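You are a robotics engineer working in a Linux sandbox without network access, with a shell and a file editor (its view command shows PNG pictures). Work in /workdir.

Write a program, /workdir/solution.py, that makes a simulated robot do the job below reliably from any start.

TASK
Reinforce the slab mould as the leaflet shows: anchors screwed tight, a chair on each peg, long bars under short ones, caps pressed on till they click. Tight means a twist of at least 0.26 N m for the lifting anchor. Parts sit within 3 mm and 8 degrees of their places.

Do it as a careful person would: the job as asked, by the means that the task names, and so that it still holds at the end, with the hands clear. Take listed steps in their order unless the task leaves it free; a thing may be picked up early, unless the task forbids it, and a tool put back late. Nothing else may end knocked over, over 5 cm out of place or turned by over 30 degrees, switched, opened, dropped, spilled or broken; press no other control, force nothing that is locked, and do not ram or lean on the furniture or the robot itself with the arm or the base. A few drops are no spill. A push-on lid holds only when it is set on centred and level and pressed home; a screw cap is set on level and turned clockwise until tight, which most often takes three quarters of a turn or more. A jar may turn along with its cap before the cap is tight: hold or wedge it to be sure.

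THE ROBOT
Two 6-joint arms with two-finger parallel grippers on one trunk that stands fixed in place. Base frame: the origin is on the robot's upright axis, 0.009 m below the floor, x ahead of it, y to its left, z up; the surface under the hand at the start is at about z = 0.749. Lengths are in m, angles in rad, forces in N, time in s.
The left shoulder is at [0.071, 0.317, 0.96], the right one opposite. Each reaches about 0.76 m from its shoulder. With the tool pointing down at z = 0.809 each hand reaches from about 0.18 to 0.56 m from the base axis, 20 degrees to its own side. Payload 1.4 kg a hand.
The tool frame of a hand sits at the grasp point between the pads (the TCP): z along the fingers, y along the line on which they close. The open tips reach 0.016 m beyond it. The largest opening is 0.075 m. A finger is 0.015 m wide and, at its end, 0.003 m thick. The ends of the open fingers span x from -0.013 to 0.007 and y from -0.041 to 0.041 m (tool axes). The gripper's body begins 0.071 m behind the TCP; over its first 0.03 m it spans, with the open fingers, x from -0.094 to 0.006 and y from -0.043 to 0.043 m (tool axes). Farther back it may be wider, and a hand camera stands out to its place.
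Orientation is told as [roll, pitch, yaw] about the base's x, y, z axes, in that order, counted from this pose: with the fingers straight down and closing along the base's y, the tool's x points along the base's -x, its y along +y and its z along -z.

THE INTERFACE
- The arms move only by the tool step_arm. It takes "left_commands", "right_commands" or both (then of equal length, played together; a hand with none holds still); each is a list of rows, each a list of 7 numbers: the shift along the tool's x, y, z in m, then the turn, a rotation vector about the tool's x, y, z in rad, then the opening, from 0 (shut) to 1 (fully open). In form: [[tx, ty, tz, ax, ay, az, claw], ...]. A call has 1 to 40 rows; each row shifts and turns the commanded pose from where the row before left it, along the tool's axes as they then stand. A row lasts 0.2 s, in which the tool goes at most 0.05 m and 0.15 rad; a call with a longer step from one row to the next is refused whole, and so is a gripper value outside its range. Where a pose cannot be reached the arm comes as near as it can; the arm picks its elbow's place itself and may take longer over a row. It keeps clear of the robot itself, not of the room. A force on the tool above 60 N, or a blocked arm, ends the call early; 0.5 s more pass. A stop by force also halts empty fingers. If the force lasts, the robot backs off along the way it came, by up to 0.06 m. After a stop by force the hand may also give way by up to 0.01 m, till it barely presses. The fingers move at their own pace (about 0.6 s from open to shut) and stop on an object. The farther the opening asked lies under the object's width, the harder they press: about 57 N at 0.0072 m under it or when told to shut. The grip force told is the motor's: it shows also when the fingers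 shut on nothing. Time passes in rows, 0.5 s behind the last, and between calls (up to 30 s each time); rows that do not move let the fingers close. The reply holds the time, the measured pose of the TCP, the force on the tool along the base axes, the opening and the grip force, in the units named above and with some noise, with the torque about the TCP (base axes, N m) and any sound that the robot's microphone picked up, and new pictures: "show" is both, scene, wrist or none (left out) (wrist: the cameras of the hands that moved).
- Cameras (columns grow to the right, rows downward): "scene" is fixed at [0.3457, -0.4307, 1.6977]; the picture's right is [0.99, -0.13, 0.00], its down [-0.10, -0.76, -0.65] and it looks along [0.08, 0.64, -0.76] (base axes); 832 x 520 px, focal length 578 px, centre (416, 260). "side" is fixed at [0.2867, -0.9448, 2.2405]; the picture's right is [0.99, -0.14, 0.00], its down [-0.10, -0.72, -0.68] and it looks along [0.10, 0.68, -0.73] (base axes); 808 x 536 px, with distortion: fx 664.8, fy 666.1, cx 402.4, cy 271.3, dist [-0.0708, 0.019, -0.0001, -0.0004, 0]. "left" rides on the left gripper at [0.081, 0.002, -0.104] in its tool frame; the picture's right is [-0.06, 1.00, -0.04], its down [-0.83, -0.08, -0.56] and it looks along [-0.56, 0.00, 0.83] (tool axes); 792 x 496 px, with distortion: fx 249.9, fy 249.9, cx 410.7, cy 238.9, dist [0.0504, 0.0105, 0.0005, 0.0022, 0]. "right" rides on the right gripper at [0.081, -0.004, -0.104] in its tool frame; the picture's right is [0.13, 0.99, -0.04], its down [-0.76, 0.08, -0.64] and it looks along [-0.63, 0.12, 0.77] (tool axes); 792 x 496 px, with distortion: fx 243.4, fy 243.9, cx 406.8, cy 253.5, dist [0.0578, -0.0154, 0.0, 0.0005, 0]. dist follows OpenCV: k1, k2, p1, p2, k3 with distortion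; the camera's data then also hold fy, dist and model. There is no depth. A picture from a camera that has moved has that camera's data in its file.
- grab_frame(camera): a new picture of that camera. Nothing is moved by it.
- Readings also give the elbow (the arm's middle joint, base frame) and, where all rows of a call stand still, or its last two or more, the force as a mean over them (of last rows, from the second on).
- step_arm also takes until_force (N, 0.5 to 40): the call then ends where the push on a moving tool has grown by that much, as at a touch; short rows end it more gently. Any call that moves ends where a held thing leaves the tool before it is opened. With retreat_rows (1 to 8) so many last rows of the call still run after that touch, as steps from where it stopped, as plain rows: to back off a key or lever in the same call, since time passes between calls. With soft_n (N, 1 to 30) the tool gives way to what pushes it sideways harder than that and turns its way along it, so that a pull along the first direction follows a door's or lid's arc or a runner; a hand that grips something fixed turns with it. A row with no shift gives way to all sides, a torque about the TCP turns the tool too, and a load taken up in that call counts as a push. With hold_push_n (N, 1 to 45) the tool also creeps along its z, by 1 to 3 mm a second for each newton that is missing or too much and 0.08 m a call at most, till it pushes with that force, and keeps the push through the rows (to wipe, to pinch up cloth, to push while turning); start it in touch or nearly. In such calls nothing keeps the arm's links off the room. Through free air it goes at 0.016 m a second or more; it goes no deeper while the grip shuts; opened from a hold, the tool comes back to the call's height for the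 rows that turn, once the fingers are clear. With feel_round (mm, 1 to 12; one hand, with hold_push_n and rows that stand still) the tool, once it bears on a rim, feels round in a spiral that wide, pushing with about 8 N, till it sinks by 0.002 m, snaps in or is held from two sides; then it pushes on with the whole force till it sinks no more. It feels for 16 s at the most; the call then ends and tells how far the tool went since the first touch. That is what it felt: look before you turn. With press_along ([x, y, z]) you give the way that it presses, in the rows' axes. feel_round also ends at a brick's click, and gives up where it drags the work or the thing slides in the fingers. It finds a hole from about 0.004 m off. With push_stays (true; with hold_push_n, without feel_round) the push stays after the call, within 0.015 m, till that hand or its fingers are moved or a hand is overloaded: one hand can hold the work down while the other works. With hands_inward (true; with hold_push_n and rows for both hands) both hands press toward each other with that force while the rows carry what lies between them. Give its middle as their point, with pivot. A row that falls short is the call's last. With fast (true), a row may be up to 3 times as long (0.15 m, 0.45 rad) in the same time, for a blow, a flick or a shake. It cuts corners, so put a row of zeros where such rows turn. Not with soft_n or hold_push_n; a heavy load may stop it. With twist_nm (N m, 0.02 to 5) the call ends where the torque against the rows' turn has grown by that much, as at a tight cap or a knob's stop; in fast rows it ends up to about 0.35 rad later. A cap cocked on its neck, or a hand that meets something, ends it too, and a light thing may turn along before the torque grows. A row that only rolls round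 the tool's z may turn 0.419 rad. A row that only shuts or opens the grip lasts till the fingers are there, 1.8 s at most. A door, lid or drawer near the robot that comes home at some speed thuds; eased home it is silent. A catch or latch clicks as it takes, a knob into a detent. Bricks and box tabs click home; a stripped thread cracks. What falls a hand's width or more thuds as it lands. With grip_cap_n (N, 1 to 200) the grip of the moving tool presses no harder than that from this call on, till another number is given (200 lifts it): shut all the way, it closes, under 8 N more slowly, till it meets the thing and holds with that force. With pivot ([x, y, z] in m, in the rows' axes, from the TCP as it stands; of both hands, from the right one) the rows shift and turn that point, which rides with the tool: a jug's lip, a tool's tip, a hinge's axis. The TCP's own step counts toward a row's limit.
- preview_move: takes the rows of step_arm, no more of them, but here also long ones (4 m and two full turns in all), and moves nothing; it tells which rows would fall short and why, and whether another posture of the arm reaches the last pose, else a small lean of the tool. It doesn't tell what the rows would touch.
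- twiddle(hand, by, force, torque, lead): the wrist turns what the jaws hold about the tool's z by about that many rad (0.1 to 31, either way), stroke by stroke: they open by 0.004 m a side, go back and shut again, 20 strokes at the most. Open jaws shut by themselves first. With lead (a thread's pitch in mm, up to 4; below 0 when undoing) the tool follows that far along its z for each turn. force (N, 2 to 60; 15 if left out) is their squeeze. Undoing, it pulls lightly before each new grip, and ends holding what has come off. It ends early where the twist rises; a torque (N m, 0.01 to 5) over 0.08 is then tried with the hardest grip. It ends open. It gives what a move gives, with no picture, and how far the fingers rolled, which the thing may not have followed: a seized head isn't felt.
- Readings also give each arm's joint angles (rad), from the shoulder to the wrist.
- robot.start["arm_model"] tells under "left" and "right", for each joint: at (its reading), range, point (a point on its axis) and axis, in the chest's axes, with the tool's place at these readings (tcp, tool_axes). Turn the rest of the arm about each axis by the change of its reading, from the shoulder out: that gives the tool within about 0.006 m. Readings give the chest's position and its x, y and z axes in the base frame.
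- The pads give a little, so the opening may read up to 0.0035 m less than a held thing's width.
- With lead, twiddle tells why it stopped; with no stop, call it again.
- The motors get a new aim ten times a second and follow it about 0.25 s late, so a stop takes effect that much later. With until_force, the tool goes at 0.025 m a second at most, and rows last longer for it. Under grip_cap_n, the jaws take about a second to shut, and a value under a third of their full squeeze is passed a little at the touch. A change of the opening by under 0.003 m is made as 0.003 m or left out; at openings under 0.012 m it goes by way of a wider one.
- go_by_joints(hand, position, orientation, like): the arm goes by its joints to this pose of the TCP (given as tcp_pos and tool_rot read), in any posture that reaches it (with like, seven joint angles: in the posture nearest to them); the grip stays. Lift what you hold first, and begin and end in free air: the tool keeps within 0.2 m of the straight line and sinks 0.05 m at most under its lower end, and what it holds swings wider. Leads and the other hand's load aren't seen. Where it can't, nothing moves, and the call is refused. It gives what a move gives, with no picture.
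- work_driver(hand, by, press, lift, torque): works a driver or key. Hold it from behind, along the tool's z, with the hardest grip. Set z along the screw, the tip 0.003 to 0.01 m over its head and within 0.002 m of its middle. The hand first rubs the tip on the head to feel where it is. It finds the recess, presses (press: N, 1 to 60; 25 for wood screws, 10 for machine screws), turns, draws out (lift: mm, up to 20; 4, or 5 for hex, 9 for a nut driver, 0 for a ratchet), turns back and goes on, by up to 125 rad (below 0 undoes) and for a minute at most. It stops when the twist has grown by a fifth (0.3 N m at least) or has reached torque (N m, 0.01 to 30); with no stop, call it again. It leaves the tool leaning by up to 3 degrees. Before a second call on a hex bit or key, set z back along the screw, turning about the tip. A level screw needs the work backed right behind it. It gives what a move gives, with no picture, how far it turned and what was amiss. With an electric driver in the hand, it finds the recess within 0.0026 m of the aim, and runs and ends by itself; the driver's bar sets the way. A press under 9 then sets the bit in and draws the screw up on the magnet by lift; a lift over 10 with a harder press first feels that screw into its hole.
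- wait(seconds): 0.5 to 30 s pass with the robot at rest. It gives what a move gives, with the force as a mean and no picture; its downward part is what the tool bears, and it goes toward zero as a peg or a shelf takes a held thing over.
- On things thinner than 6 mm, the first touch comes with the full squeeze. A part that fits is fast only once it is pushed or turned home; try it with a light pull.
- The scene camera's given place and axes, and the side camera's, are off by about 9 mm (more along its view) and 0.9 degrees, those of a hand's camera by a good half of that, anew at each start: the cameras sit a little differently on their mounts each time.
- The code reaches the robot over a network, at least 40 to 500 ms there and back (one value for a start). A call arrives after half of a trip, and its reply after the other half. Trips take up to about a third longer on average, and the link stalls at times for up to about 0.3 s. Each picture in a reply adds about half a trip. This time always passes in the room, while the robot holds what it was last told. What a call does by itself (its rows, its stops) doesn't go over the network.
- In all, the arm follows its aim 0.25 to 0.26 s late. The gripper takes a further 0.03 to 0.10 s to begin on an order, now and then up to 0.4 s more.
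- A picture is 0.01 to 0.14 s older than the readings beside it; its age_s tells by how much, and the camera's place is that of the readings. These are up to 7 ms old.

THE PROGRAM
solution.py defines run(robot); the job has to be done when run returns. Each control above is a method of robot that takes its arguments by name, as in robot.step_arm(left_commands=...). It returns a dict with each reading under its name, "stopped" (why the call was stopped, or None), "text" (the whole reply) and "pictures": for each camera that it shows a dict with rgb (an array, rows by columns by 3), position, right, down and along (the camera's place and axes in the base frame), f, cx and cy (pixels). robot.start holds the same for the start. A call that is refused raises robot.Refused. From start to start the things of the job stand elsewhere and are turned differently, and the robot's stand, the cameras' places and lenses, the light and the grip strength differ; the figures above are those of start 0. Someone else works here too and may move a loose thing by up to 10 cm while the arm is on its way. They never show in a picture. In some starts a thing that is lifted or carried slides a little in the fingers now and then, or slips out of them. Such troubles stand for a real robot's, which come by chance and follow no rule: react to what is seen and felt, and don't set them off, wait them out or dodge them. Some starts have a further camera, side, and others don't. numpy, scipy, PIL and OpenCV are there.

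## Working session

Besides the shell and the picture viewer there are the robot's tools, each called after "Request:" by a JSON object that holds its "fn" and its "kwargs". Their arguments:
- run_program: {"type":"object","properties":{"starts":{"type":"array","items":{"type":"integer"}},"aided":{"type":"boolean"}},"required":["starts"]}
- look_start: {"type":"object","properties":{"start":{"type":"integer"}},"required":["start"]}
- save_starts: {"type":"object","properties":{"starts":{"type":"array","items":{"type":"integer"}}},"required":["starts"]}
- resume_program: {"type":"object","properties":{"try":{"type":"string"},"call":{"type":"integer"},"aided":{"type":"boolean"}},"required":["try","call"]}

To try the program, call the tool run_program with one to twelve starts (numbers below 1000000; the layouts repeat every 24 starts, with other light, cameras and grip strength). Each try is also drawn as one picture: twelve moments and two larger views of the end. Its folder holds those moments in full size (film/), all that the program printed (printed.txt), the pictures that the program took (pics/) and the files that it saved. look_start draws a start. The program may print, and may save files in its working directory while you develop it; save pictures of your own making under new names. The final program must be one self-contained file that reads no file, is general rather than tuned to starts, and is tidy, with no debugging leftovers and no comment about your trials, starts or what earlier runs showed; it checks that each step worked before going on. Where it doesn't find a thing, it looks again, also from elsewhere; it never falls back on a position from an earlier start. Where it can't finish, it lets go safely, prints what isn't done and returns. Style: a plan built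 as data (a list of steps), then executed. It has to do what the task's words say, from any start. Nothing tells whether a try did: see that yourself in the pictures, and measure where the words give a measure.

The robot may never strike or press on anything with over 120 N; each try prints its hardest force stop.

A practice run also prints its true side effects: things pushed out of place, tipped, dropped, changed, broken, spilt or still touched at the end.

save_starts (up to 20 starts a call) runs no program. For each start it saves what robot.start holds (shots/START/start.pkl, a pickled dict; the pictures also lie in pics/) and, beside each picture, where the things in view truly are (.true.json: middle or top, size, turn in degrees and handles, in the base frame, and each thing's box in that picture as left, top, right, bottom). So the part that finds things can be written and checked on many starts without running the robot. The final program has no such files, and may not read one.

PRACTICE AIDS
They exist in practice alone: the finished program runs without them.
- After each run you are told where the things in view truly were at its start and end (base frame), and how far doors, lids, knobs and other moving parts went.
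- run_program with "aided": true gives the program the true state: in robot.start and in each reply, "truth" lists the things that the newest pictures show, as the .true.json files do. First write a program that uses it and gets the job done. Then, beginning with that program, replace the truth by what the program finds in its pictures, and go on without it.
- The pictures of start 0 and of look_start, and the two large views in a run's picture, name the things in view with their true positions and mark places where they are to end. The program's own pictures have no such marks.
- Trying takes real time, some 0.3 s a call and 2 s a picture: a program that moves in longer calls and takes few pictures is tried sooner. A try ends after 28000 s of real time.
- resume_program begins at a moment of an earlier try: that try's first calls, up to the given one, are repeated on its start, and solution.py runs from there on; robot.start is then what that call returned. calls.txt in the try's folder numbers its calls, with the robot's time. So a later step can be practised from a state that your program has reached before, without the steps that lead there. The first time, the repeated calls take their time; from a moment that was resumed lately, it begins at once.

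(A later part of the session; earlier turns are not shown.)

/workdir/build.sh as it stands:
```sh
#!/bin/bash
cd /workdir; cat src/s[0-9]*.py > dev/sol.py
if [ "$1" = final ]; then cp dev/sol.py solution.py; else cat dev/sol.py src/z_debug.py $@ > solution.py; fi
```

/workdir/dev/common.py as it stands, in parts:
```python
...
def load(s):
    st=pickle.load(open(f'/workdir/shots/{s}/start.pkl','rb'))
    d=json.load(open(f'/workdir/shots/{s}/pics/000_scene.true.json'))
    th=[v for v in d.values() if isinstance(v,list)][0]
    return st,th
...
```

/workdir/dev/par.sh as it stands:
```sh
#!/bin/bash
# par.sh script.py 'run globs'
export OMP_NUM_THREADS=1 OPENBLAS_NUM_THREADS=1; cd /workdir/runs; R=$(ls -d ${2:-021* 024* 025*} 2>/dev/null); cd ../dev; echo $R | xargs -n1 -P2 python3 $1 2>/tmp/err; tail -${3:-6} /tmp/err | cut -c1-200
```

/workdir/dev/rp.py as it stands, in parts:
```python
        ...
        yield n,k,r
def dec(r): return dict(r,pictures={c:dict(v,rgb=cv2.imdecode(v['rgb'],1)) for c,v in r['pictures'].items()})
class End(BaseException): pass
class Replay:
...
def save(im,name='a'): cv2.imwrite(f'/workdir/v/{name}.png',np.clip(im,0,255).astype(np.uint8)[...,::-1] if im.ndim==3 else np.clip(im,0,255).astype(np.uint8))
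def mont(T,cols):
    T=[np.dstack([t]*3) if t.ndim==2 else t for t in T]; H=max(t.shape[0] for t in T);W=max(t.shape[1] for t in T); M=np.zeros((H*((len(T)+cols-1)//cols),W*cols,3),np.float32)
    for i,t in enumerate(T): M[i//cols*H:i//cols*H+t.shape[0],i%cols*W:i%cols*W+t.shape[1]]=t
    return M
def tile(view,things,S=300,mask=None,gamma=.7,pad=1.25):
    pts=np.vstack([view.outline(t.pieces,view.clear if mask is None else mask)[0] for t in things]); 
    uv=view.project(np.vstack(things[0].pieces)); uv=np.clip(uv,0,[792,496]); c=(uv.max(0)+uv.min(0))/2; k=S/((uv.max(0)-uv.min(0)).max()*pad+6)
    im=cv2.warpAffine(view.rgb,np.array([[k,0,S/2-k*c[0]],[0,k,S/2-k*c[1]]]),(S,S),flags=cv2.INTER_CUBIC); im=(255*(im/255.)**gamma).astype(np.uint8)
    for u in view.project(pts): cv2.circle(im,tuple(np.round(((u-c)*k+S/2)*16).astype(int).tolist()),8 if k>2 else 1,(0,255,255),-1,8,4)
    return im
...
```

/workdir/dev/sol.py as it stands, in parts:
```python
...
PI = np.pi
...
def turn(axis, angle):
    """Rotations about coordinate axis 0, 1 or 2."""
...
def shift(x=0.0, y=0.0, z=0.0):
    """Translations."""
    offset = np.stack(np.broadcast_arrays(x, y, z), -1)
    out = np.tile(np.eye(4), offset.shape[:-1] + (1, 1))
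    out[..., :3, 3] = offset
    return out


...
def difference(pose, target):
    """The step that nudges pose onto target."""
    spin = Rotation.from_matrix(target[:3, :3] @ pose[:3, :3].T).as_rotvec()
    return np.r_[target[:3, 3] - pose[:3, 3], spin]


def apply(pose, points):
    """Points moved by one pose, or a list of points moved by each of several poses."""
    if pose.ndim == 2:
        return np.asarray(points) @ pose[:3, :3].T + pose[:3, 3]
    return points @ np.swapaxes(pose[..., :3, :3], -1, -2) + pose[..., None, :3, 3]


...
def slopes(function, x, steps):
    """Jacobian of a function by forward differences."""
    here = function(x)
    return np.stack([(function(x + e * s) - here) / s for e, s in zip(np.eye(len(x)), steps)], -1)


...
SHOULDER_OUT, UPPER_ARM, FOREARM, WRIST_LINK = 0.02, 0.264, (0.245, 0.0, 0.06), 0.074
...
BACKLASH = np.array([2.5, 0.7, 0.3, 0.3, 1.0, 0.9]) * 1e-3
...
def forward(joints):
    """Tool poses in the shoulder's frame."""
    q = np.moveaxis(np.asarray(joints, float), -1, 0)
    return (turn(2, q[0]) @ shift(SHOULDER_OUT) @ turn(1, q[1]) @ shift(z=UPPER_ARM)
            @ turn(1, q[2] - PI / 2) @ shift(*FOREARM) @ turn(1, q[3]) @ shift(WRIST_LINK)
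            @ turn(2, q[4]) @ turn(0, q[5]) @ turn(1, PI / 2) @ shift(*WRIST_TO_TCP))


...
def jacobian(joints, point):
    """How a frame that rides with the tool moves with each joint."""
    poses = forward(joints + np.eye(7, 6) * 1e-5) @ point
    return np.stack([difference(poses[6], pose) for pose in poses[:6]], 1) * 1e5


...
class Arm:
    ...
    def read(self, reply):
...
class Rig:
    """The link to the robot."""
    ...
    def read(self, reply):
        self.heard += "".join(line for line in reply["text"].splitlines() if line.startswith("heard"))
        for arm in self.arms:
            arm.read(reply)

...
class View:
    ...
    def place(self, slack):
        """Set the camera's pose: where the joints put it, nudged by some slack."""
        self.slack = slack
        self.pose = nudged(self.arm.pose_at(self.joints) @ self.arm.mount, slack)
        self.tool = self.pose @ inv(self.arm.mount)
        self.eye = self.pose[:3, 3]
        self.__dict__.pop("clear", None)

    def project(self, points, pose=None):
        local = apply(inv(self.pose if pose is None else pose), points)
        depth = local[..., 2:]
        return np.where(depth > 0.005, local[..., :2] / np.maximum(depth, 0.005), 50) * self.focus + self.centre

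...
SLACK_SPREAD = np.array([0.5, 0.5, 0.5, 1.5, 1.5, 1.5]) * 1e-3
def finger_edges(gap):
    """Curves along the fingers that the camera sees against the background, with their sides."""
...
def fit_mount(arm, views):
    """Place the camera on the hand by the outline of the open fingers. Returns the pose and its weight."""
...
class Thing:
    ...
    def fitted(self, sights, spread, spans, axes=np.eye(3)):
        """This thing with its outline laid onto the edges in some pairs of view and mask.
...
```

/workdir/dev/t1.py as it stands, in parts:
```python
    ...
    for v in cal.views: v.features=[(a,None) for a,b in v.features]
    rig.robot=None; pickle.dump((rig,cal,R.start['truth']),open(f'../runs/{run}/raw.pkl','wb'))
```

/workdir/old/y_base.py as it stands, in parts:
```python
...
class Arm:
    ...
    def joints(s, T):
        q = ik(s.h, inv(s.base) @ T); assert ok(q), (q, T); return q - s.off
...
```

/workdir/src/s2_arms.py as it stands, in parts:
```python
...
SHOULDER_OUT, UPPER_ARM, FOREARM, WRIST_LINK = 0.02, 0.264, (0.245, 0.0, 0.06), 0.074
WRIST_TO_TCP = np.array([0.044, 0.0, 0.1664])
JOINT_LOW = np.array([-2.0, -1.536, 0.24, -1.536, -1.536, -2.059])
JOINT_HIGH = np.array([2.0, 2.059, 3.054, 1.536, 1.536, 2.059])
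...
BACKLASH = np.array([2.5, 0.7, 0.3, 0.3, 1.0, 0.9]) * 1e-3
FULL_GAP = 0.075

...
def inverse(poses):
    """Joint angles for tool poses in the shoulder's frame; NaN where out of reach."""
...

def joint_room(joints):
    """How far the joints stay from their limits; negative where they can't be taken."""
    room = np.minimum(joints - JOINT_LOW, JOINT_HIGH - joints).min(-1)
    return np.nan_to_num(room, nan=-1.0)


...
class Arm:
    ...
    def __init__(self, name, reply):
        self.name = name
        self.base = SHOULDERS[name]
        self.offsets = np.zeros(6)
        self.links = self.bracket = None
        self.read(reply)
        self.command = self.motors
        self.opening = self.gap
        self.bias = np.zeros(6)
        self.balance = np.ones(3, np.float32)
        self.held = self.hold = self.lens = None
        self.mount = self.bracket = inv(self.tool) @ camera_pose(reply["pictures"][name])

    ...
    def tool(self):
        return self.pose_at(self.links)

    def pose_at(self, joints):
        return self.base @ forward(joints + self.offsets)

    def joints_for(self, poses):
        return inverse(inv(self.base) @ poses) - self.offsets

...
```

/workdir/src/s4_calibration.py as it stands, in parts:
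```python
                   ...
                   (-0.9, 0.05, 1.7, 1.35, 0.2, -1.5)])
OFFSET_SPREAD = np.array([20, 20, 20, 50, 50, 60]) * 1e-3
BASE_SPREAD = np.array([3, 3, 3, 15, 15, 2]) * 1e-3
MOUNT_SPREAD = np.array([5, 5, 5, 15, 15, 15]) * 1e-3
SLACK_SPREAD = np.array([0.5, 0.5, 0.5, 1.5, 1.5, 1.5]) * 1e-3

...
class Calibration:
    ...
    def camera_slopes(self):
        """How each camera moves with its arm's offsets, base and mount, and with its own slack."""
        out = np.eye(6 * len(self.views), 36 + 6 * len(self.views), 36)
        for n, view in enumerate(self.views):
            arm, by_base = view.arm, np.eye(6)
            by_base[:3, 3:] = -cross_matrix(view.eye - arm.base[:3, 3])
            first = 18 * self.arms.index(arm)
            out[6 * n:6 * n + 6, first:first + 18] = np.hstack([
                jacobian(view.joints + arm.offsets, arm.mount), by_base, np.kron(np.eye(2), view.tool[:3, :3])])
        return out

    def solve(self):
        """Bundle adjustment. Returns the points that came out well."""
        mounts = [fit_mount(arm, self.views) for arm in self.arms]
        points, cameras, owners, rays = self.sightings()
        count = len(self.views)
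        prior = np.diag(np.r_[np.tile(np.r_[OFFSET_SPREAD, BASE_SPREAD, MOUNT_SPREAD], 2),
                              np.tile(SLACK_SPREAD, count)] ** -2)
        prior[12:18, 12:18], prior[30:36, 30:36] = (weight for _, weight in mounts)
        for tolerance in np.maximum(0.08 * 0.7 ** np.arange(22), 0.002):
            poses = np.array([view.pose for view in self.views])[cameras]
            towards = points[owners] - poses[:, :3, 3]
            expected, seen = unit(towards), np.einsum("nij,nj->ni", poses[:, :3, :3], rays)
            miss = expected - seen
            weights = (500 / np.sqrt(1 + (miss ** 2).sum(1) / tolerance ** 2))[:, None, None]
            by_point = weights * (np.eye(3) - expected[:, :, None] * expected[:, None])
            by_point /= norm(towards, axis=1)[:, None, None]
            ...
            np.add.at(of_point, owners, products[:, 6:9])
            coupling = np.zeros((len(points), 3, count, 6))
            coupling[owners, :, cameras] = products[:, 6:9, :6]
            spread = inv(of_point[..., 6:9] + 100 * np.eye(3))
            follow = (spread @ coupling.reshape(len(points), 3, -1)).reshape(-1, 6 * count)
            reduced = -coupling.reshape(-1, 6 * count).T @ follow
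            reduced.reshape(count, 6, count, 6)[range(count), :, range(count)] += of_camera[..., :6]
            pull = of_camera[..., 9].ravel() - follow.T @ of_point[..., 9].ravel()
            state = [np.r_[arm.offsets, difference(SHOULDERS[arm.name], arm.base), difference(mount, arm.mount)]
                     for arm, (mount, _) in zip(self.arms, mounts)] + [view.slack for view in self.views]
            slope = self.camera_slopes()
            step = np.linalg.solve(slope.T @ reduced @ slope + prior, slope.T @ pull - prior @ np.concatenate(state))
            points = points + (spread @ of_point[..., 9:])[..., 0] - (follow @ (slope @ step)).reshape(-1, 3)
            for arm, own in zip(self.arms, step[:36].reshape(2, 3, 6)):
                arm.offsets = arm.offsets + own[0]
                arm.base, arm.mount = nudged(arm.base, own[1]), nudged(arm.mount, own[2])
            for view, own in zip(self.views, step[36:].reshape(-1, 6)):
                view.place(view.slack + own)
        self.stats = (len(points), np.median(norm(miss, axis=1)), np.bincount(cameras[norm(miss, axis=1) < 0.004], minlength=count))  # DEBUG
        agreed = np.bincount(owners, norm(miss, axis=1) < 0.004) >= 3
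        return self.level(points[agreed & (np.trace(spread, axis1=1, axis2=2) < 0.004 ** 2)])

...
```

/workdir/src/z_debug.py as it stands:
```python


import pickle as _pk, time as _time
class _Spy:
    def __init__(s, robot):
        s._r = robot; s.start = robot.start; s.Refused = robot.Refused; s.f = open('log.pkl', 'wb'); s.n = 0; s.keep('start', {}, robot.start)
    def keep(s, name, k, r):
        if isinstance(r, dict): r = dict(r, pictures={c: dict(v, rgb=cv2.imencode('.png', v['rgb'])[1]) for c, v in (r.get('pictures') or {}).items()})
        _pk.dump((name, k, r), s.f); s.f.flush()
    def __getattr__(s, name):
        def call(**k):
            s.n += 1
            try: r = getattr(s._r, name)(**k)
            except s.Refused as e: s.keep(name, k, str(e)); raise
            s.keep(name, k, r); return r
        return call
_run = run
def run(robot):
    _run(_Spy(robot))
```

```bash
cd /workdir; sed -i 's/^        self.stats = .*/&\n        self.dbg = (reduced, pull, prior, np.concatenate(state), slope)  # DEBUG/' src/s4_calibration.py; ./build.sh; cd dev; cat > t8.py <<'EOF'
from rp import *
for run in sys.argv[1:]:
    rig,cal,truth=pickle.load(open(f'../runs/{run}/raw.pkl','rb')); cal.solve(); P=cal.solve()
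    R=Replay(run); r2=Rig(R); M=[]
    for n,k,r in R.it:
        r2.read(r)
        for a in r2.arms:
            if a.name in r['pictures']: M.append((a.motors-a.links)/BACKLASH)
    pickle.dump((cal.dbg,np.array([v.joints for v in cal.views]),[rig.arms.index(v.arm) for v in cal.views],np.array(M[:34])),open(f'../runs/{run}/lin.pkl','wb'))
EOF
./par.sh t8.py; cat > t9.py <<'EOF'
from rp import *
D=[pickle.load(open(f,'rb')) for f in sorted(glob.glob('../runs/*/lin.pkl'))]
def height(q):
    T=turn(2,q[0])@shift(.02)@turn(1,q[1]); h=1.3*(T@shift(z=.13))[2,3]; T=T@shift(z=.264)@turn(1,q[2]-PI/2); h+=1.0*(T@shift(.12,0,.05))[2,3]
    T=T@shift(*FOREARM)@turn(1,q[3]); h+=.8*(T@shift(.05))[2,3]; return 9.8*(h+.8*(forward(q)@shift(-.03,0,-.1))[2,3])
def tau(q): return -slopes(lambda x:np.array([height(x)]),q,[1e-5]*6)[0]
def ev(name,f,sig,show=True):
    C=[];S=[];X=[]
    for (red,pull,prior,state,slope),Q,A,M in D:
        F=[f(q,m) for q,m in zip(Q,M)]; k=F[0].shape[1]; E=np.zeros((len(slope),2*k))
        for n,a in enumerate(A): E[6*n:6*n+6,a*k:a*k+k]=slope[6*n:6*n+6,18*a:18*a+6]@F[n]
        s=np.c_[slope,E]; p=block_diag(prior,np.eye(2*k)/sig**2); st=np.r_[state,np.zeros(2*k)]; H=s.T@red@s+p; g=s.T@pull-p@st; x=np.linalg.solve(H,g)
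        C.append(g@x/max(2*k,1)); S.append((st+x)[36:len(state)].reshape(-1,6).std(0)); X+=[np.r_[x[len(state):].reshape(2,k)[a],(st+x)[18*a+1:18*a+3],(st+x)[18*a+8]] for a in (0,1)]
    print(name,'gain/param %.1f'%np.median(C),(np.median(S,0)*1e3).round(2))
    if show: print('   mean',(np.mean(X,0)*1e3).round(1),'\n   sd  ',(np.std(X,0)*1e3).round(1))
mid=np.array([0,.5,1.3,1.2,0,0])
if __name__=='__main__':
  ev('none',lambda q,m:np.zeros((6,0)),1)
  ev('sag',lambda q,m:np.diag(tau(q)),.005)
  ev('gain',lambda q,m:np.diag(q-mid),.02)
  ev('backlash',lambda q,m:np.diag(m),.003)
  for k in (1,2,3,4,6,9): ev(f'sag+harm{k}',lambda q,m:np.c_[np.diag(tau(q)),np.diag(np.sin(k*q)),np.diag(np.cos(k*q))],.01,0)
  ev('sag+gain+bl',lambda q,m:np.c_[np.diag(tau(q)),np.diag(q-mid),np.diag(m)],.01)
EOF
OMP_NUM_THREADS=1 python3 t9.py
```

```text
none gain/param 0.0 [0.53 0.39 0.38 1.74 2.2  1.  ]
   mean [ 23.3 -19.1   0. ] 
   sd   [ 6.5 12.9  0.5]
sag gain/param 14.3 [0.31 0.29 0.23 0.86 1.03 0.84]
   mean [  0.    0.6   2.    7.3  10.8   0.3  10.9 -15.1   0. ] 
   sd   [0.  0.1 2.  1.8 3.6 0.7 5.9 8.  0.5]
gain gain/param 14.2 [0.35 0.27 0.23 0.86 1.21 0.84]
   mean [  0.7   1.8  -4.8 -10.2 -10.1   0.1  14.5  -9.6  -0.4] 
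   sd   [0.8 2.4 2.6 3.3 3.6 0.3 5.6 9.1 0.4]
backlash gain/param 7.7 [0.45 0.33 0.35 1.42 1.76 0.8 ]
   mean [  0.2   0.8   0.1  -1.4  -1.4   0.3  20.4 -14.   -0. ] 
   sd   [ 0.7  1.1  1.2  1.   0.4  0.4  6.4 13.3  0.5]
sag+harm1 gain/param 5.7 [0.27 0.24 0.19 0.7  0.84 0.67]
sag+harm2 gain/param 5.9 [0.26 0.23 0.18 0.67 0.84 0.71]
sag+harm3 gain/param 6.0 [0.26 0.23 0.18 0.67 0.79 0.73]
sag+harm4 gain/param 6.1 [0.26 0.24 0.18 0.67 0.74 0.76]
sag+harm6 gain/param 6.1 [0.26 0.24 0.19 0.69 0.72 0.73]
sag+harm9 gain/param 6.1 [0.27 0.24 0.22 0.69 0.69 0.73]
sag+gain+bl gain/param 5.7 [0.28 0.22 0.19 0.67 0.82 0.65]
   mean [  0.    0.2   2.2   9.4   7.4   2.    0.5   3.1   0.5   1.9  -5.3   0.1   0.1  -0.   -0.2   0.3  -0.2   0.3  13.8 -13.9   0.1] 
   sd   [0.  0.9 2.1 2.8 2.1 2.7 0.7 6.  4.1 3.  2.5 0.3 0.7 0.9 1.1 1.4 0.4 0.3 9.9 9.1 0.3]
```

```bash
cd /workdir/dev; cat > t10.py <<'EOF'
from t9 import *
for x,z in ((-.044,-.1),(-.03,-.1),(-.02,-.1),(-.01,-.1),(-.035,-.13)):
    ev(f'com {x} {z}',lambda q,m:np.diag(-jacobian(q,shift(x,0,z))[2]),.08,x==-.03)
L=lambda q:-jacobian(q,shift(-.03,0,-.1))[2]
for w in (.002,.01): ev(f'sign {w}',lambda q,m:np.c_[np.diag(L(q))*10,np.diag(np.tanh(L(q)/w))[:,3:],np.diag(m)],.008)
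EOF
OMP_NUM_THREADS=1 python3 t10.py
```

```text
com -0.044 -0.1 gain/param 15.5 [0.3  0.27 0.23 0.78 0.97 0.83]
com -0.03 -0.1 gain/param 15.6 [0.3  0.25 0.23 0.75 0.98 0.82]
   mean [  0.   15.8  14.4  82.  133.2   2.2  10.4  -8.    0. ] 
   sd   [ 0.   3.9 32.6 27.4 43.7 19.   5.9  7.1  0.5]
com -0.02 -0.1 gain/param 15.4 [0.31 0.25 0.24 0.76 0.98 0.82]
com -0.01 -0.1 gain/param 15.0 [0.32 0.26 0.24 0.79 0.99 0.83]
com -0.035 -0.13 gain/param 14.6 [0.31 0.28 0.24 0.84 1.02 0.83]
sign 0.002 gain/param 6.9 [0.26 0.22 0.2  0.75 0.81 0.7 ]
   mean [ 0.   1.8  1.   6.6  9.6  0.5  1.4  0.6  0.2  0.2 -0.1  0.   0.3 -0.3  0.4  9.4 -6.7  0.1] 
   sd   [0.  0.4 3.3 4.7 3.5 1.2 0.8 0.7 0.4 0.7 0.8 1.2 1.2 0.4 0.4 5.8 6.5 0.5]
sign 0.01 gain/param 7.0 [0.26 0.21 0.21 0.72 0.79 0.69]
   mean [ 0.   1.7  1.1  6.   6.2  0.1  1.9  2.   0.5  0.2 -0.   0.2  0.4 -0.2  0.4  9.6 -7.   0.1] 
   sd   [0.  0.4 3.3 5.  3.6 0.3 1.  1.  1.1 0.7 0.8 1.2 1.2 0.4 0.4 5.7 6.3 0.5]
```

```bash
cd /workdir && python3 - <<'EOF'
p='src/s2_arms.py'; s=open(p).read()
s=s.replace('''def joint_room(''','''def levers(joints):
    """The levers on which the hand's weight bends the second to the fifth joint."""
    _, lift, elbow, wrist, sway, _ = np.moveaxis(joints, -1, 0)
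    pitch = lift + elbow + wrist - PI / 2
    hand = (WRIST_LINK + WRIST_TO_WEIGHT * np.cos(sway)) * np.cos(pitch)
    fore = hand + FOREARM[0] * np.sin(lift + elbow) - FOREARM[2] * np.cos(lift + elbow)
    return np.stack([0 * lift, fore + UPPER_ARM * np.sin(lift), fore, hand,
                     -WRIST_TO_WEIGHT * np.sin(sway) * np.sin(pitch), 0 * lift], -1)


def joint_room(''').replace('''JOINT_LOW =''','''WRIST_TO_WEIGHT = 0.066
JOINT_LOW =''').replace('''FULL_GAP = 0.075''','''FRICTION = np.array([5.0, 11.0, 5.5, 5.5, 5.5, 6.5]) * 1e-3
SAG = np.array([0.0, 0.017, 0.02, 0.085, 0.135, 0.0])
FULL_GAP = 0.075''').replace("self.offsets = np.zeros(6)","self.offsets, self.sag = np.zeros(6), SAG").replace('''    def pose_at(self, joints):
        return self.base @ forward(joints + self.offsets)''','''    def bent(self, joints):
        return joints + self.offsets + self.sag * levers(joints + self.offsets)

    def pose_at(self, joints):
        return self.base @ forward(self.bent(joints))''').replace('''        return inverse(inv(self.base) @ poses) - self.offsets''','''        joints = inverse(inv(self.base) @ poses)
        return joints - self.offsets - self.sag * levers(joints - self.sag * levers(joints))''')
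open(p,'w').write(s)
p='src/s4_calibration.py'; s=open(p).read()
s=s.replace("SLACK_SPREAD = np.array([0.5, 0.5, 0.5, 1.5, 1.5, 1.5])","SAG_SPREAD = np.array([1, 5, 15, 30, 50, 1]) * 1e-3\nSLACK_SPREAD = np.array([0.4, 0.4, 0.4, 1.2, 1.2, 1.2])")
s=s.replace("[20, 20, 20, 50, 50, 60]","[15, 12, 12, 50, 50, 60]")
s=s.replace("offsets, base and mount, and","offsets, base, mount and sag, and").replace("36 + 6 * len(self.views), 36)","48 + 6 * len(self.views), 48)").replace("first = 18 * self","by_joints = jacobian(arm.bent(view.joints), arm.mount)\n            first = 24 * self").replace("first:first + 18]","first:first + 24]").replace("jacobian(view.joints + arm.offsets, arm.mount), by_base, np.kron(np.eye(2), view.tool[:3, :3])]","by_joints, by_base, np.kron(np.eye(2), view.tool[:3, :3]), by_joints * levers(view.joints)]")
s=s.replace("BASE_SPREAD, MOUNT_SPREAD], 2)","BASE_SPREAD, MOUNT_SPREAD, SAG_SPREAD], 2)").replace("prior[30:36, 30:36]","prior[36:42, 36:42]").replace('''difference(mount, arm.mount)]
                     for arm, (mount, _) in zip(self.arms, mounts)] + [view.slack for view in self.views]''','''difference(mount, arm.mount),
                           arm.sag - SAG] for arm, (mount, _) in zip(self.arms, mounts)]
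            state += [view.slack for view in self.views]''').replace("step[:36].reshape(2, 3, 6)","step[:48].reshape(2, 4, 6)").replace("arm.offsets = arm.offsets + own[0]","arm.offsets, arm.sag = arm.offsets + own[0], arm.sag + own[3]").replace("step[36:]","step[48:]")
s=''.join(l for l in s.splitlines(True) if 'self.dbg' not in l)
open(p,'w').write(s)
EOF
./build.sh; cd dev; sed -i "s/'rb')); cal.solve()/'rb')); [setattr(a,'sag',SAG) for a in rig.arms]; [v.place(v.slack) for v in cal.views]; cal.solve()/" t7.py; ./par.sh t7.py
```

```text
021_start240 1037 res 0.73 slack [0.36 0.28 0.39 1.03 1.19 1.29] size 1.0001 table -0.8 floor -0.5 true 8.3 mnt [-0.2  0.1 -0.1  0.1  0.7  0.1] [ 5. -8.]
021_start244 1388 res 0.73 slack [0.31 0.25 0.31 0.97 1.32 0.85] size 1.0007 table -0.2 floor -0.4 true 12.5 mnt [ 0.2 -0.1  0.2 -0.2 -0.1  0. ] [12. -4.]
024_start241 1318 res 0.80 slack [0.27 0.17 0.18 0.66 0.73 0.47] size 1.0018 table -0.2 floor -0.3 true 7.1 mnt [ 0.2 -0.5 -0.1 -0.2  0.6 -0.2] [ 3. -6.]
024_start242 1220 res 0.73 slack [0.21 0.25 0.24 0.71 0.88 0.79] size 1.0014 table -0.6 floor -0.5 true 11.4 mnt [-0.1  0.2  0.1 -0.2  0.   0. ] [10. -0.]
024_start243 731 res 0.88 slack [0.33 0.18 0.27 0.56 0.95 0.67] size 1.0019 table -0.3 floor -0.1 true 4.5 mnt [ 0.1 -0.5  0.1  0.3  0.5  0.1] [  6. -11.]
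024_start245 1372 res 0.71 slack [0.25 0.25 0.2  0.8  0.75 0.64] size 1.0033 table -0.7 floor -0.4 true 5.4 mnt [ 0.  -0.2 -0.  -0.3  0.3 -0.2] [ 8. -5.]
024_start246 898 res 0.76 slack [0.36 0.42 0.38 1.04 0.99 1.22] size 1.0004 table -0.2 floor -0.5 true 9.5 mnt [-0.1 -0.7  0.1 -0.4  0.3 -0. ] [ 7. -3.]
024_start247 1395 res 0.74 slack [0.41 0.28 0.18 0.63 0.93 0.85] size 0.9993 table -0.4 floor -0.6 true 7.5 mnt [ 0.3 -1.4 -0.1 -0.2  0.2  0.3] [11. -4.]
024_start248 798 res 0.95 slack [1.31 0.54 0.4  0.96 2.84 1.69] size 1.0087 table 0.7 floor -0.8 true 2.7 mnt [-0.  -0.9  0.4  0.2  0.3  0.1] [ 17. -26.]
024_start249 984 res 0.75 slack [0.23 0.16 0.17 0.69 0.67 0.53] size 1.0016 table -0.2 floor -0.2 true 6.4 mnt [ 0.1 -0.   0.1  0.1  0.6  0.1] [ 7. -1.]
024_start250 1061 res 0.76 slack [0.23 0.23 0.15 0.75 0.63 0.45] size 0.9980 table -0.5 floor -0.3 true 10.3 mnt [ 0.2 -0.4  0.1  0.2 -1.4  0.1] [14. -3.]
024_start251 1388 res 0.78 slack [0.25 0.34 0.19 0.67 0.78 1.13] size 0.9998 table -0.3 floor -0.3 true 6.2 mnt [ 0.  -0.7 -0.   0.2  0.1  0. ] [ 5. -5.]
024_start252 1140 res 0.71 slack [0.23 0.22 0.14 0.65 0.75 0.57] size 1.0015 table -0.4 floor -0.5 true 10.2 mnt [-0.  -0.  -0.   0.1  0.6  0. ] [11. -4.]
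```

```bash
cd /workdir/dev; python3 - <<'EOF'
from rp import *
for run in ('024_start248','021_start240','024_start246'):
    rig,cal,truth=pickle.load(open(f'../runs/{run}/raw.pkl','rb')); [setattr(a,'sag',SAG) for a in rig.arms]; [v.place(v.slack) for v in cal.views]; cal.solve(); cal.solve()
    print(cal.stats[2])
    for i,v in enumerate(cal.views):
        if norm(v.slack/SLACK_SPREAD)>4: print(i,v.arm.name,(v.slack*1e3).round(1),v.joints.round(2),cal.stats[2][i])
EOF
```

```text
[153 150 152 136  83 103 123 154 137  83  56  35 146  73  78  43 101  90  60  75 112  61  85  83  78 129 125  55  64  63  59  12 142  85]
4 left [-1.2 -0.6  0.7 -1.1  4.3  0.9] [ 0.51  0.78  0.72  1.29  0.24 -1.59] 83
8 left [ 1.6  0.5  0.6  0.  -5.2  0.2] [ 0.1   0.48  1.12  1.34 -0.01  1.69] 137
12 left [ 1.4 -0.   0.  -0.1 -2.6  0.6] [-0.74  0.49  1.11  1.36  0.   -0.31] 146
14 left [-1.7 -0.9 -0.1 -0.7  4.9 -1.8] [-0.5   0.8   0.68  1.31 -0.24  1.6 ] 78
18 left [ 2.2  0.1  0.4 -0.6 -4.5 -0.9] [-0.93  0.98  0.84  0.96  0.16  1.56] 60
19 left [ 1.   1.3  0.   1.9 -1.6  1. ] [-0.62  0.86  1.05  1.04 -0.2   0.24] 75
21 left [-5.7 -1.9 -0.3 -2.5  9.5 -6.4] [-0.51  1.13  0.55  1.42 -0.18  0.33] 61
28 left [-2.1 -0.2 -0.4 -0.2  4.3 -3.6] [ 0.31  0.9   0.91  0.82 -0.24  1.58] 64
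33 left [ 0.9  0.7  0.   1.5 -2.3  3.3] [-0.05  0.58  1.06  1.14 -0.11  1.42] 85
[244 158 181 146 146 129 143  97 148 129  86  42 211 107 106  59 140  74 113 105  86  96 134   0  84 102 145  85  85 186 170 119  82  59]
28 right [-0.2  1.  -1.8 -4.   3.5  4.1] [ 0.77  1.33  0.38  0.98 -0.42 -1.75] 85
[228 119 246 157 110  96 165 180 141  43 168  31 177  51  37  21 130  38  91  83  77  57 178 244  54 114  67  57 139   7 114  51 126  37]
22 right [-0.7 -0.1  1.3  3.1 -1.6  2. ] [ 0.75  1.08  0.76  0.76  0.04 -1.14] 178
25 right [ 1.5  1.5 -1.5  0.5  3.1  5.1] [0.83 1.21 0.49 0.71 0.46 1.23] 114
```

```bash
cd /workdir/dev; cat > t10.py <<'EOF'
import t9
from t9 import *
DD=list(D)
for i in (8,0,6):
  t9.D[:]=[DD[i]]; print(i)
  S=lambda q:np.diag(levers(q))[:,1:5]*10
  ev('sag',lambda q,m:S(q),.01,0)
  ev('bl',lambda q,m:np.c_[S(q),np.diag(m)],.01)
  ev('sign',lambda q,m:np.c_[S(q),np.diag(np.tanh(levers(q)/.005))[:,3:5]],.01,0)
  for k in (2,4,8,12): ev(f'h{k}',lambda q,m:np.c_[S(q),np.diag(np.sin(k*q)),np.diag(np.cos(k*q))],.01,0)
EOF
OMP_NUM_THREADS=1 python3 t10.py
```

```text
8
sag gain/param 14.7 [1.36 0.61 0.46 1.06 2.83 1.7 ]
bl gain/param 12.1 [1.1  0.58 0.41 1.03 2.45 1.7 ]
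   mean [  2.2  -8.1  20.6   9.9  -1.   -1.6  -2.3   3.2  -0.2   0.1  16.1 -10.2  -0.2] 
   sd   [0.7 7.9 9.6 3.2 1.5 2.  3.3 3.  0.1 0.2 0.6 0.7 1.1]
sign gain/param 11.8 [1.34 0.58 0.45 1.09 2.78 1.71]
h2 gain/param 7.9 [1.07 0.63 0.51 1.63 1.92 1.64]
h4 gain/param 7.7 [1.09 0.67 0.48 1.54 2.04 1.64]
h8 gain/param 7.4 [1.18 0.57 0.43 1.23 2.3  1.21]
h12 gain/param 6.0 [1.24 0.57 0.45 1.28 2.43 1.87]
0
sag gain/param 39.1 [0.39 0.29 0.38 1.11 1.16 1.32]
bl gain/param 18.1 [0.35 0.24 0.32 0.82 1.01 0.96]
   mean [  2.2   2.1   7.4  18.3   0.7   0.3   0.3   0.7   0.2   0.9   7.7 -16.5   0.1] 
   sd   [0.7 0.6 0.2 0.4 1.1 0.1 0.1 1.2 0.1 0.7 5.4 6.3 0.6]
sign gain/param 27.8 [0.32 0.3  0.38 1.14 0.98 1.3 ]
h2 gain/param 11.8 [0.37 0.26 0.21 0.65 0.83 1.15]
h4 gain/param 11.9 [0.37 0.27 0.17 0.6  0.78 1.24]
h8 gain/param 11.4 [0.37 0.3  0.21 0.6  0.83 1.06]
h12 gain/param 11.6 [0.33 0.33 0.19 0.58 0.74 1.12]
6
sag gain/param 27.2 [0.39 0.43 0.4  1.06 1.04 1.32]
bl gain/param 11.5 [0.4  0.39 0.4  1.01 0.97 1.23]
   mean [  2.1   5.3   4.7   9.2   0.7   0.4   0.5   0.2  -0.2   0.5   7.8 -11.4   0.1] 
   sd   [0.4 3.4 5.6 3.  0.1 0.4 0.1 0.1 0.4 0.1 8.8 3.8 0. ]
sign gain/param 19.4 [0.37 0.4  0.4  1.03 0.91 1.33]
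h2 gain/param 7.6 [0.4  0.37 0.36 0.99 0.92 1.15]
h4 gain/param 7.7 [0.4  0.37 0.35 1.   0.89 1.07]
h8 gain/param 7.8 [0.41 0.39 0.36 0.98 0.76 1.05]
h12 gain/param 7.6 [0.43 0.4  0.34 0.91 0.78 1.25]
```

```bash
cd /workdir/dev; cat > t11.py <<'EOF'
from rp import *
T=[]
for run in sys.argv[1:]:
    rig,b,views,truth=pickle.load(open(f'../runs/{run}/cal.pkl','rb')); print(run,[(a.offsets*1e3).round() for a in rig.arms])
    for i,v in enumerate(views):
        m=b.mould.fitted([(v,v.clear)],[.005]*3+[.02]*3+[0],(4,3,2,2))
        if m.seen>700:
            C=b.mould.pose@inv(m.pose); P=v.eye+.15*v.pose[:3,2]
            print(i,v.arm.name[0],'slack',(v.slack*1e3).round(1),'corr',(difference(v.pose,C@v.pose)*1e3).round(1),'at tip',((apply(C,P)-P)*1e3).round(1),round(m.match,2))
            if i in (8,12,14,18,21,19): T.append(tile(v,[b.mould],500,pad=1))
save(mont(T[:6],3))
EOF
rm ../v/a.png; python3 t11.py 024_start248
```

```text
024_start248 [array([ 13.,  20., -45., 128., -12.,  29.]), array([12., 14., -7., 25., -1., 35.])]
0 l slack [ 0.8  0.  -0.6 -0.4 -1.9  1.8] corr [0.7 0.6 1.4 1.6 1.6 0.3] at tip [0.5 0.8 1.2] 0.62
1 r slack [ 0.2  0.3  0.   1.2 -1.2 -0.5] corr [-0.  -1.1  4.1 -1.4  5.6 -1.1] at tip [-0.7 -1.3  3.6] 0.69
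3 r slack [-0.8  0.1  0.5  0.6  0.8  1.3] corr [ 0.8 -1.3  1.1  2.9  3.8  1.5] at tip [ 0.4 -0.8  0.9] 0.59
5 r slack [ 0.7  0.2 -0.1  0.2 -1.9 -2.6] corr [-0.3  1.5  1.1 -4.  -0.1 -1.1] at tip [-0.2  1.2  0.6] 0.6
7 r slack [-0.9 -0.7  0.1 -1.3  0.4  0.3] corr [ 0.4  0.2  2.5  0.4  5.  -1.8] at tip [-0.2  0.1  2. ] 0.62
12 l slack [ 1.4 -0.   0.  -0.1 -2.6  0.6] corr [ 2.1 -0.1  1.3  0.4  6.3 -0.3] at tip [ 1.3 -0.1  0.8] 0.61
14 l slack [-1.7 -0.9 -0.1 -0.7  4.9 -1.8] corr [-1.3 -1.7  0.3  3.3 -2.7 -1.1] at tip [-1.1 -1.3 -0.1] 0.63
16 l slack [ 0.1  0.4 -0.8 -1.1  1.9  2. ] corr [ 1.1  1.9 -0.6 -3.9  1.7 -1.1] at tip [ 0.9  1.4 -1. ] 0.7
18 l slack [ 2.2  0.1  0.4 -0.6 -4.5 -0.9] corr [ 0.8  1.6  0.3 -5.2  3.6 -1. ] at tip [0.3 1.  0.7] 0.58
19 l slack [ 1.   1.3  0.   1.9 -1.6  1. ] corr [ 1.3  0.5  0.1 -1.   4.  -1.9] at tip [ 0.6  0.3 -0. ] 0.52
20 l slack [ 0.8  0.9 -0.5  1.5 -1.8  0.6] corr [ 0.2  0.1 -0.1  0.9  1.  -0.1] at tip [ 0.1  0.2 -0.1] 0.53
21 l slack [-5.7 -1.9 -0.3 -2.5  9.5 -6.4] corr [-2.1 -1.4 -0.3  3.9 -6.3  1.9] at tip [-1.2 -0.8 -0.4] 0.58
22 r slack [ 0.2 -0.2  0.2 -0.6  0.1 -0.9] corr [ 2.2  0.  -0.6  1.5 10.3  0.7] at tip [0.9 0.2 0.3] 0.55
23 r slack [ 0.3  0.7 -0.2  0.6  1.   0.6] corr [ 0.7  0.3  0.3 -0.6  3.9  0.2] at tip [ 0.3  0.3 -0.2] 0.57
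24 r slack [ 0.1  0.5 -0.3  0.5 -0.2  1.4] corr [ 1.5  0.5  0.2 -0.2  6.2 -0.2] at tip [0.9 0.4 0.5] 0.48
25 r slack [-0.4  0.5 -0.  -0.6  1.4  0.1] corr [ 0.9 -0.6  1.5  1.8  5.7  0. ] at tip [ 0.4 -0.4  0.8] 0.59
33 l slack [ 0.9  0.7  0.   1.5 -2.3  3.3] corr [ 0.5 -0.4  2.2  3.8 -1.1 -1.8] at tip [ 0.5 -0.1  1.8] 0.65
```

View /workdir/v/a.png

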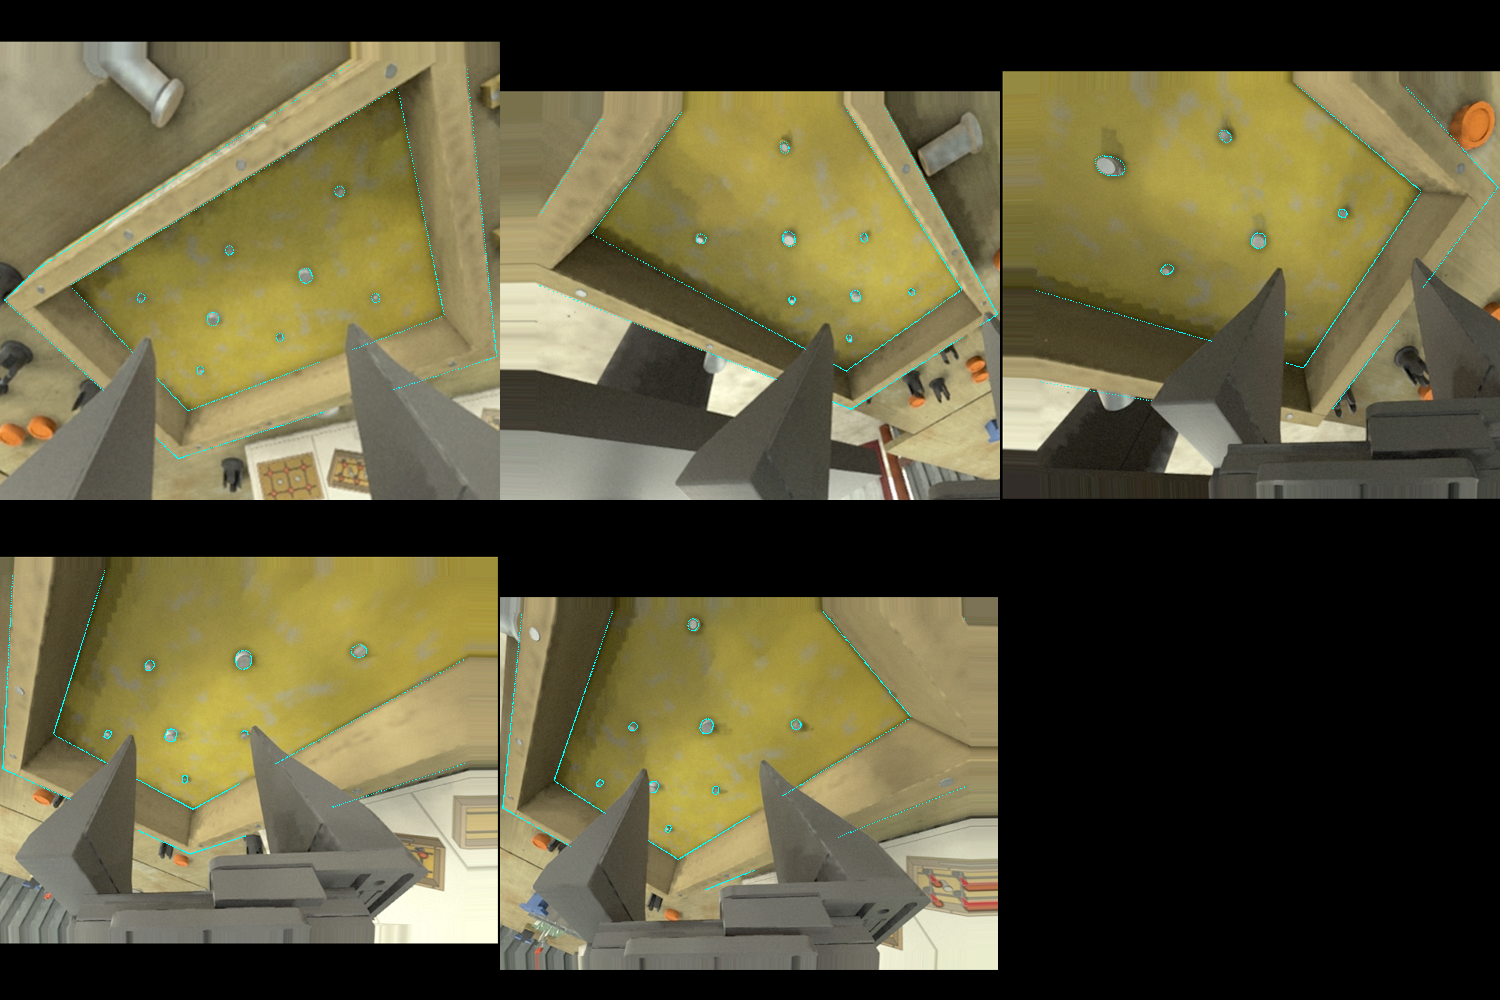

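```bash
cd /workdir/dev; cat > t12.py <<'EOF'
from rp import *
T=[]
for f in sorted(glob.glob('../runs/*/raw.pkl')):
    rig,cal,truth=pickle.load(open(f,'rb')); o=[]
    for a in rig.arms:
        a.sag=SAG; m18,_=fit_mount(a,cal.views[:18]); m,W=fit_mount(a,cal.views); vs=[v for v in cal.views if v.arm is a]; o+=[(difference(a.bracket,m)*1e3).round().astype(int),(norm(difference(inv(m),inv(m18))[:3])*1e3).round(1)]
        im=np.mean([v.rgb*a.balance for v in vs],0); im=(im.mean(2,keepdims=True)+2*(im-im.mean(2,keepdims=True)))*1.3
        for M,c in ((a.bracket,(255,0,0)),(m,(0,255,255))):
          for u in vs[0].project(np.vstack([c for c,_ in finger_edges(FULL_GAP)])[::3],M): cv2.circle(im,tuple(np.round(u).astype(int).tolist()),1,c,-1)
        if f.split('start')[1][:3] in sys.argv[1:]: T.append(im[200:470,170:680])
    print(f[8:20],*o)
save(mont(T,3))
EOF
rm ../v/a.png; python3 t12.py 248 240 246
```

```text
021_start240 [-2  4  5  0  9  8] 0.3 [ 1  6 -5  0  4 -6] 0.0
021_start244 [-3  3  5 -3 -5 -2] 0.1 [-5 -3  0  4  0 -2] 0.1
024_start241 [ 2  4 -4  6  0  5] 0.3 [ -3   0   7 -11   0   4] 0.0
024_start242 [-4  0  2  7 11  5] 0.0 [-4  1  4  3  1  0] 0.1
024_start243 [-4  0 -2  5 -8 -4] 0.1 [ 4 -2  0  3  4  0] 0.2
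024_start245 [ 2  0 -3 11 -1  1] 0.0 [ -4   3   1 -13   5  -3] 0.1
024_start246 [ 2  2  1 13 -2  8] 0.0 [-9 -3 12 -1  1  5] 0.1
024_start247 [-2  3  6  8  0  4] 0.2 [ 3  2 -3 -2  6 -4] 0.0
024_start248 [-10  -5   5   4  -4   1] 0.2 [ 0  5  4 -2 -4 -4] 0.1
024_start249 [ 1  1  3 -5 -2  5] 0.1 [-3  0  2 -9  5 -3] 0.1
024_start250 [ 2  3  3 -7  5  5] 0.1 [ 4  4 -4  6 -5 -5] 0.2
024_start251 [ 0  2  0 -7 -2  5] 0.0 [ 0  1  2  0  2 -7] 0.1
024_start252 [ 2 -2  5 -7  6  1] 0.0 [-2  1  6 -3  2  3] 0.2
```

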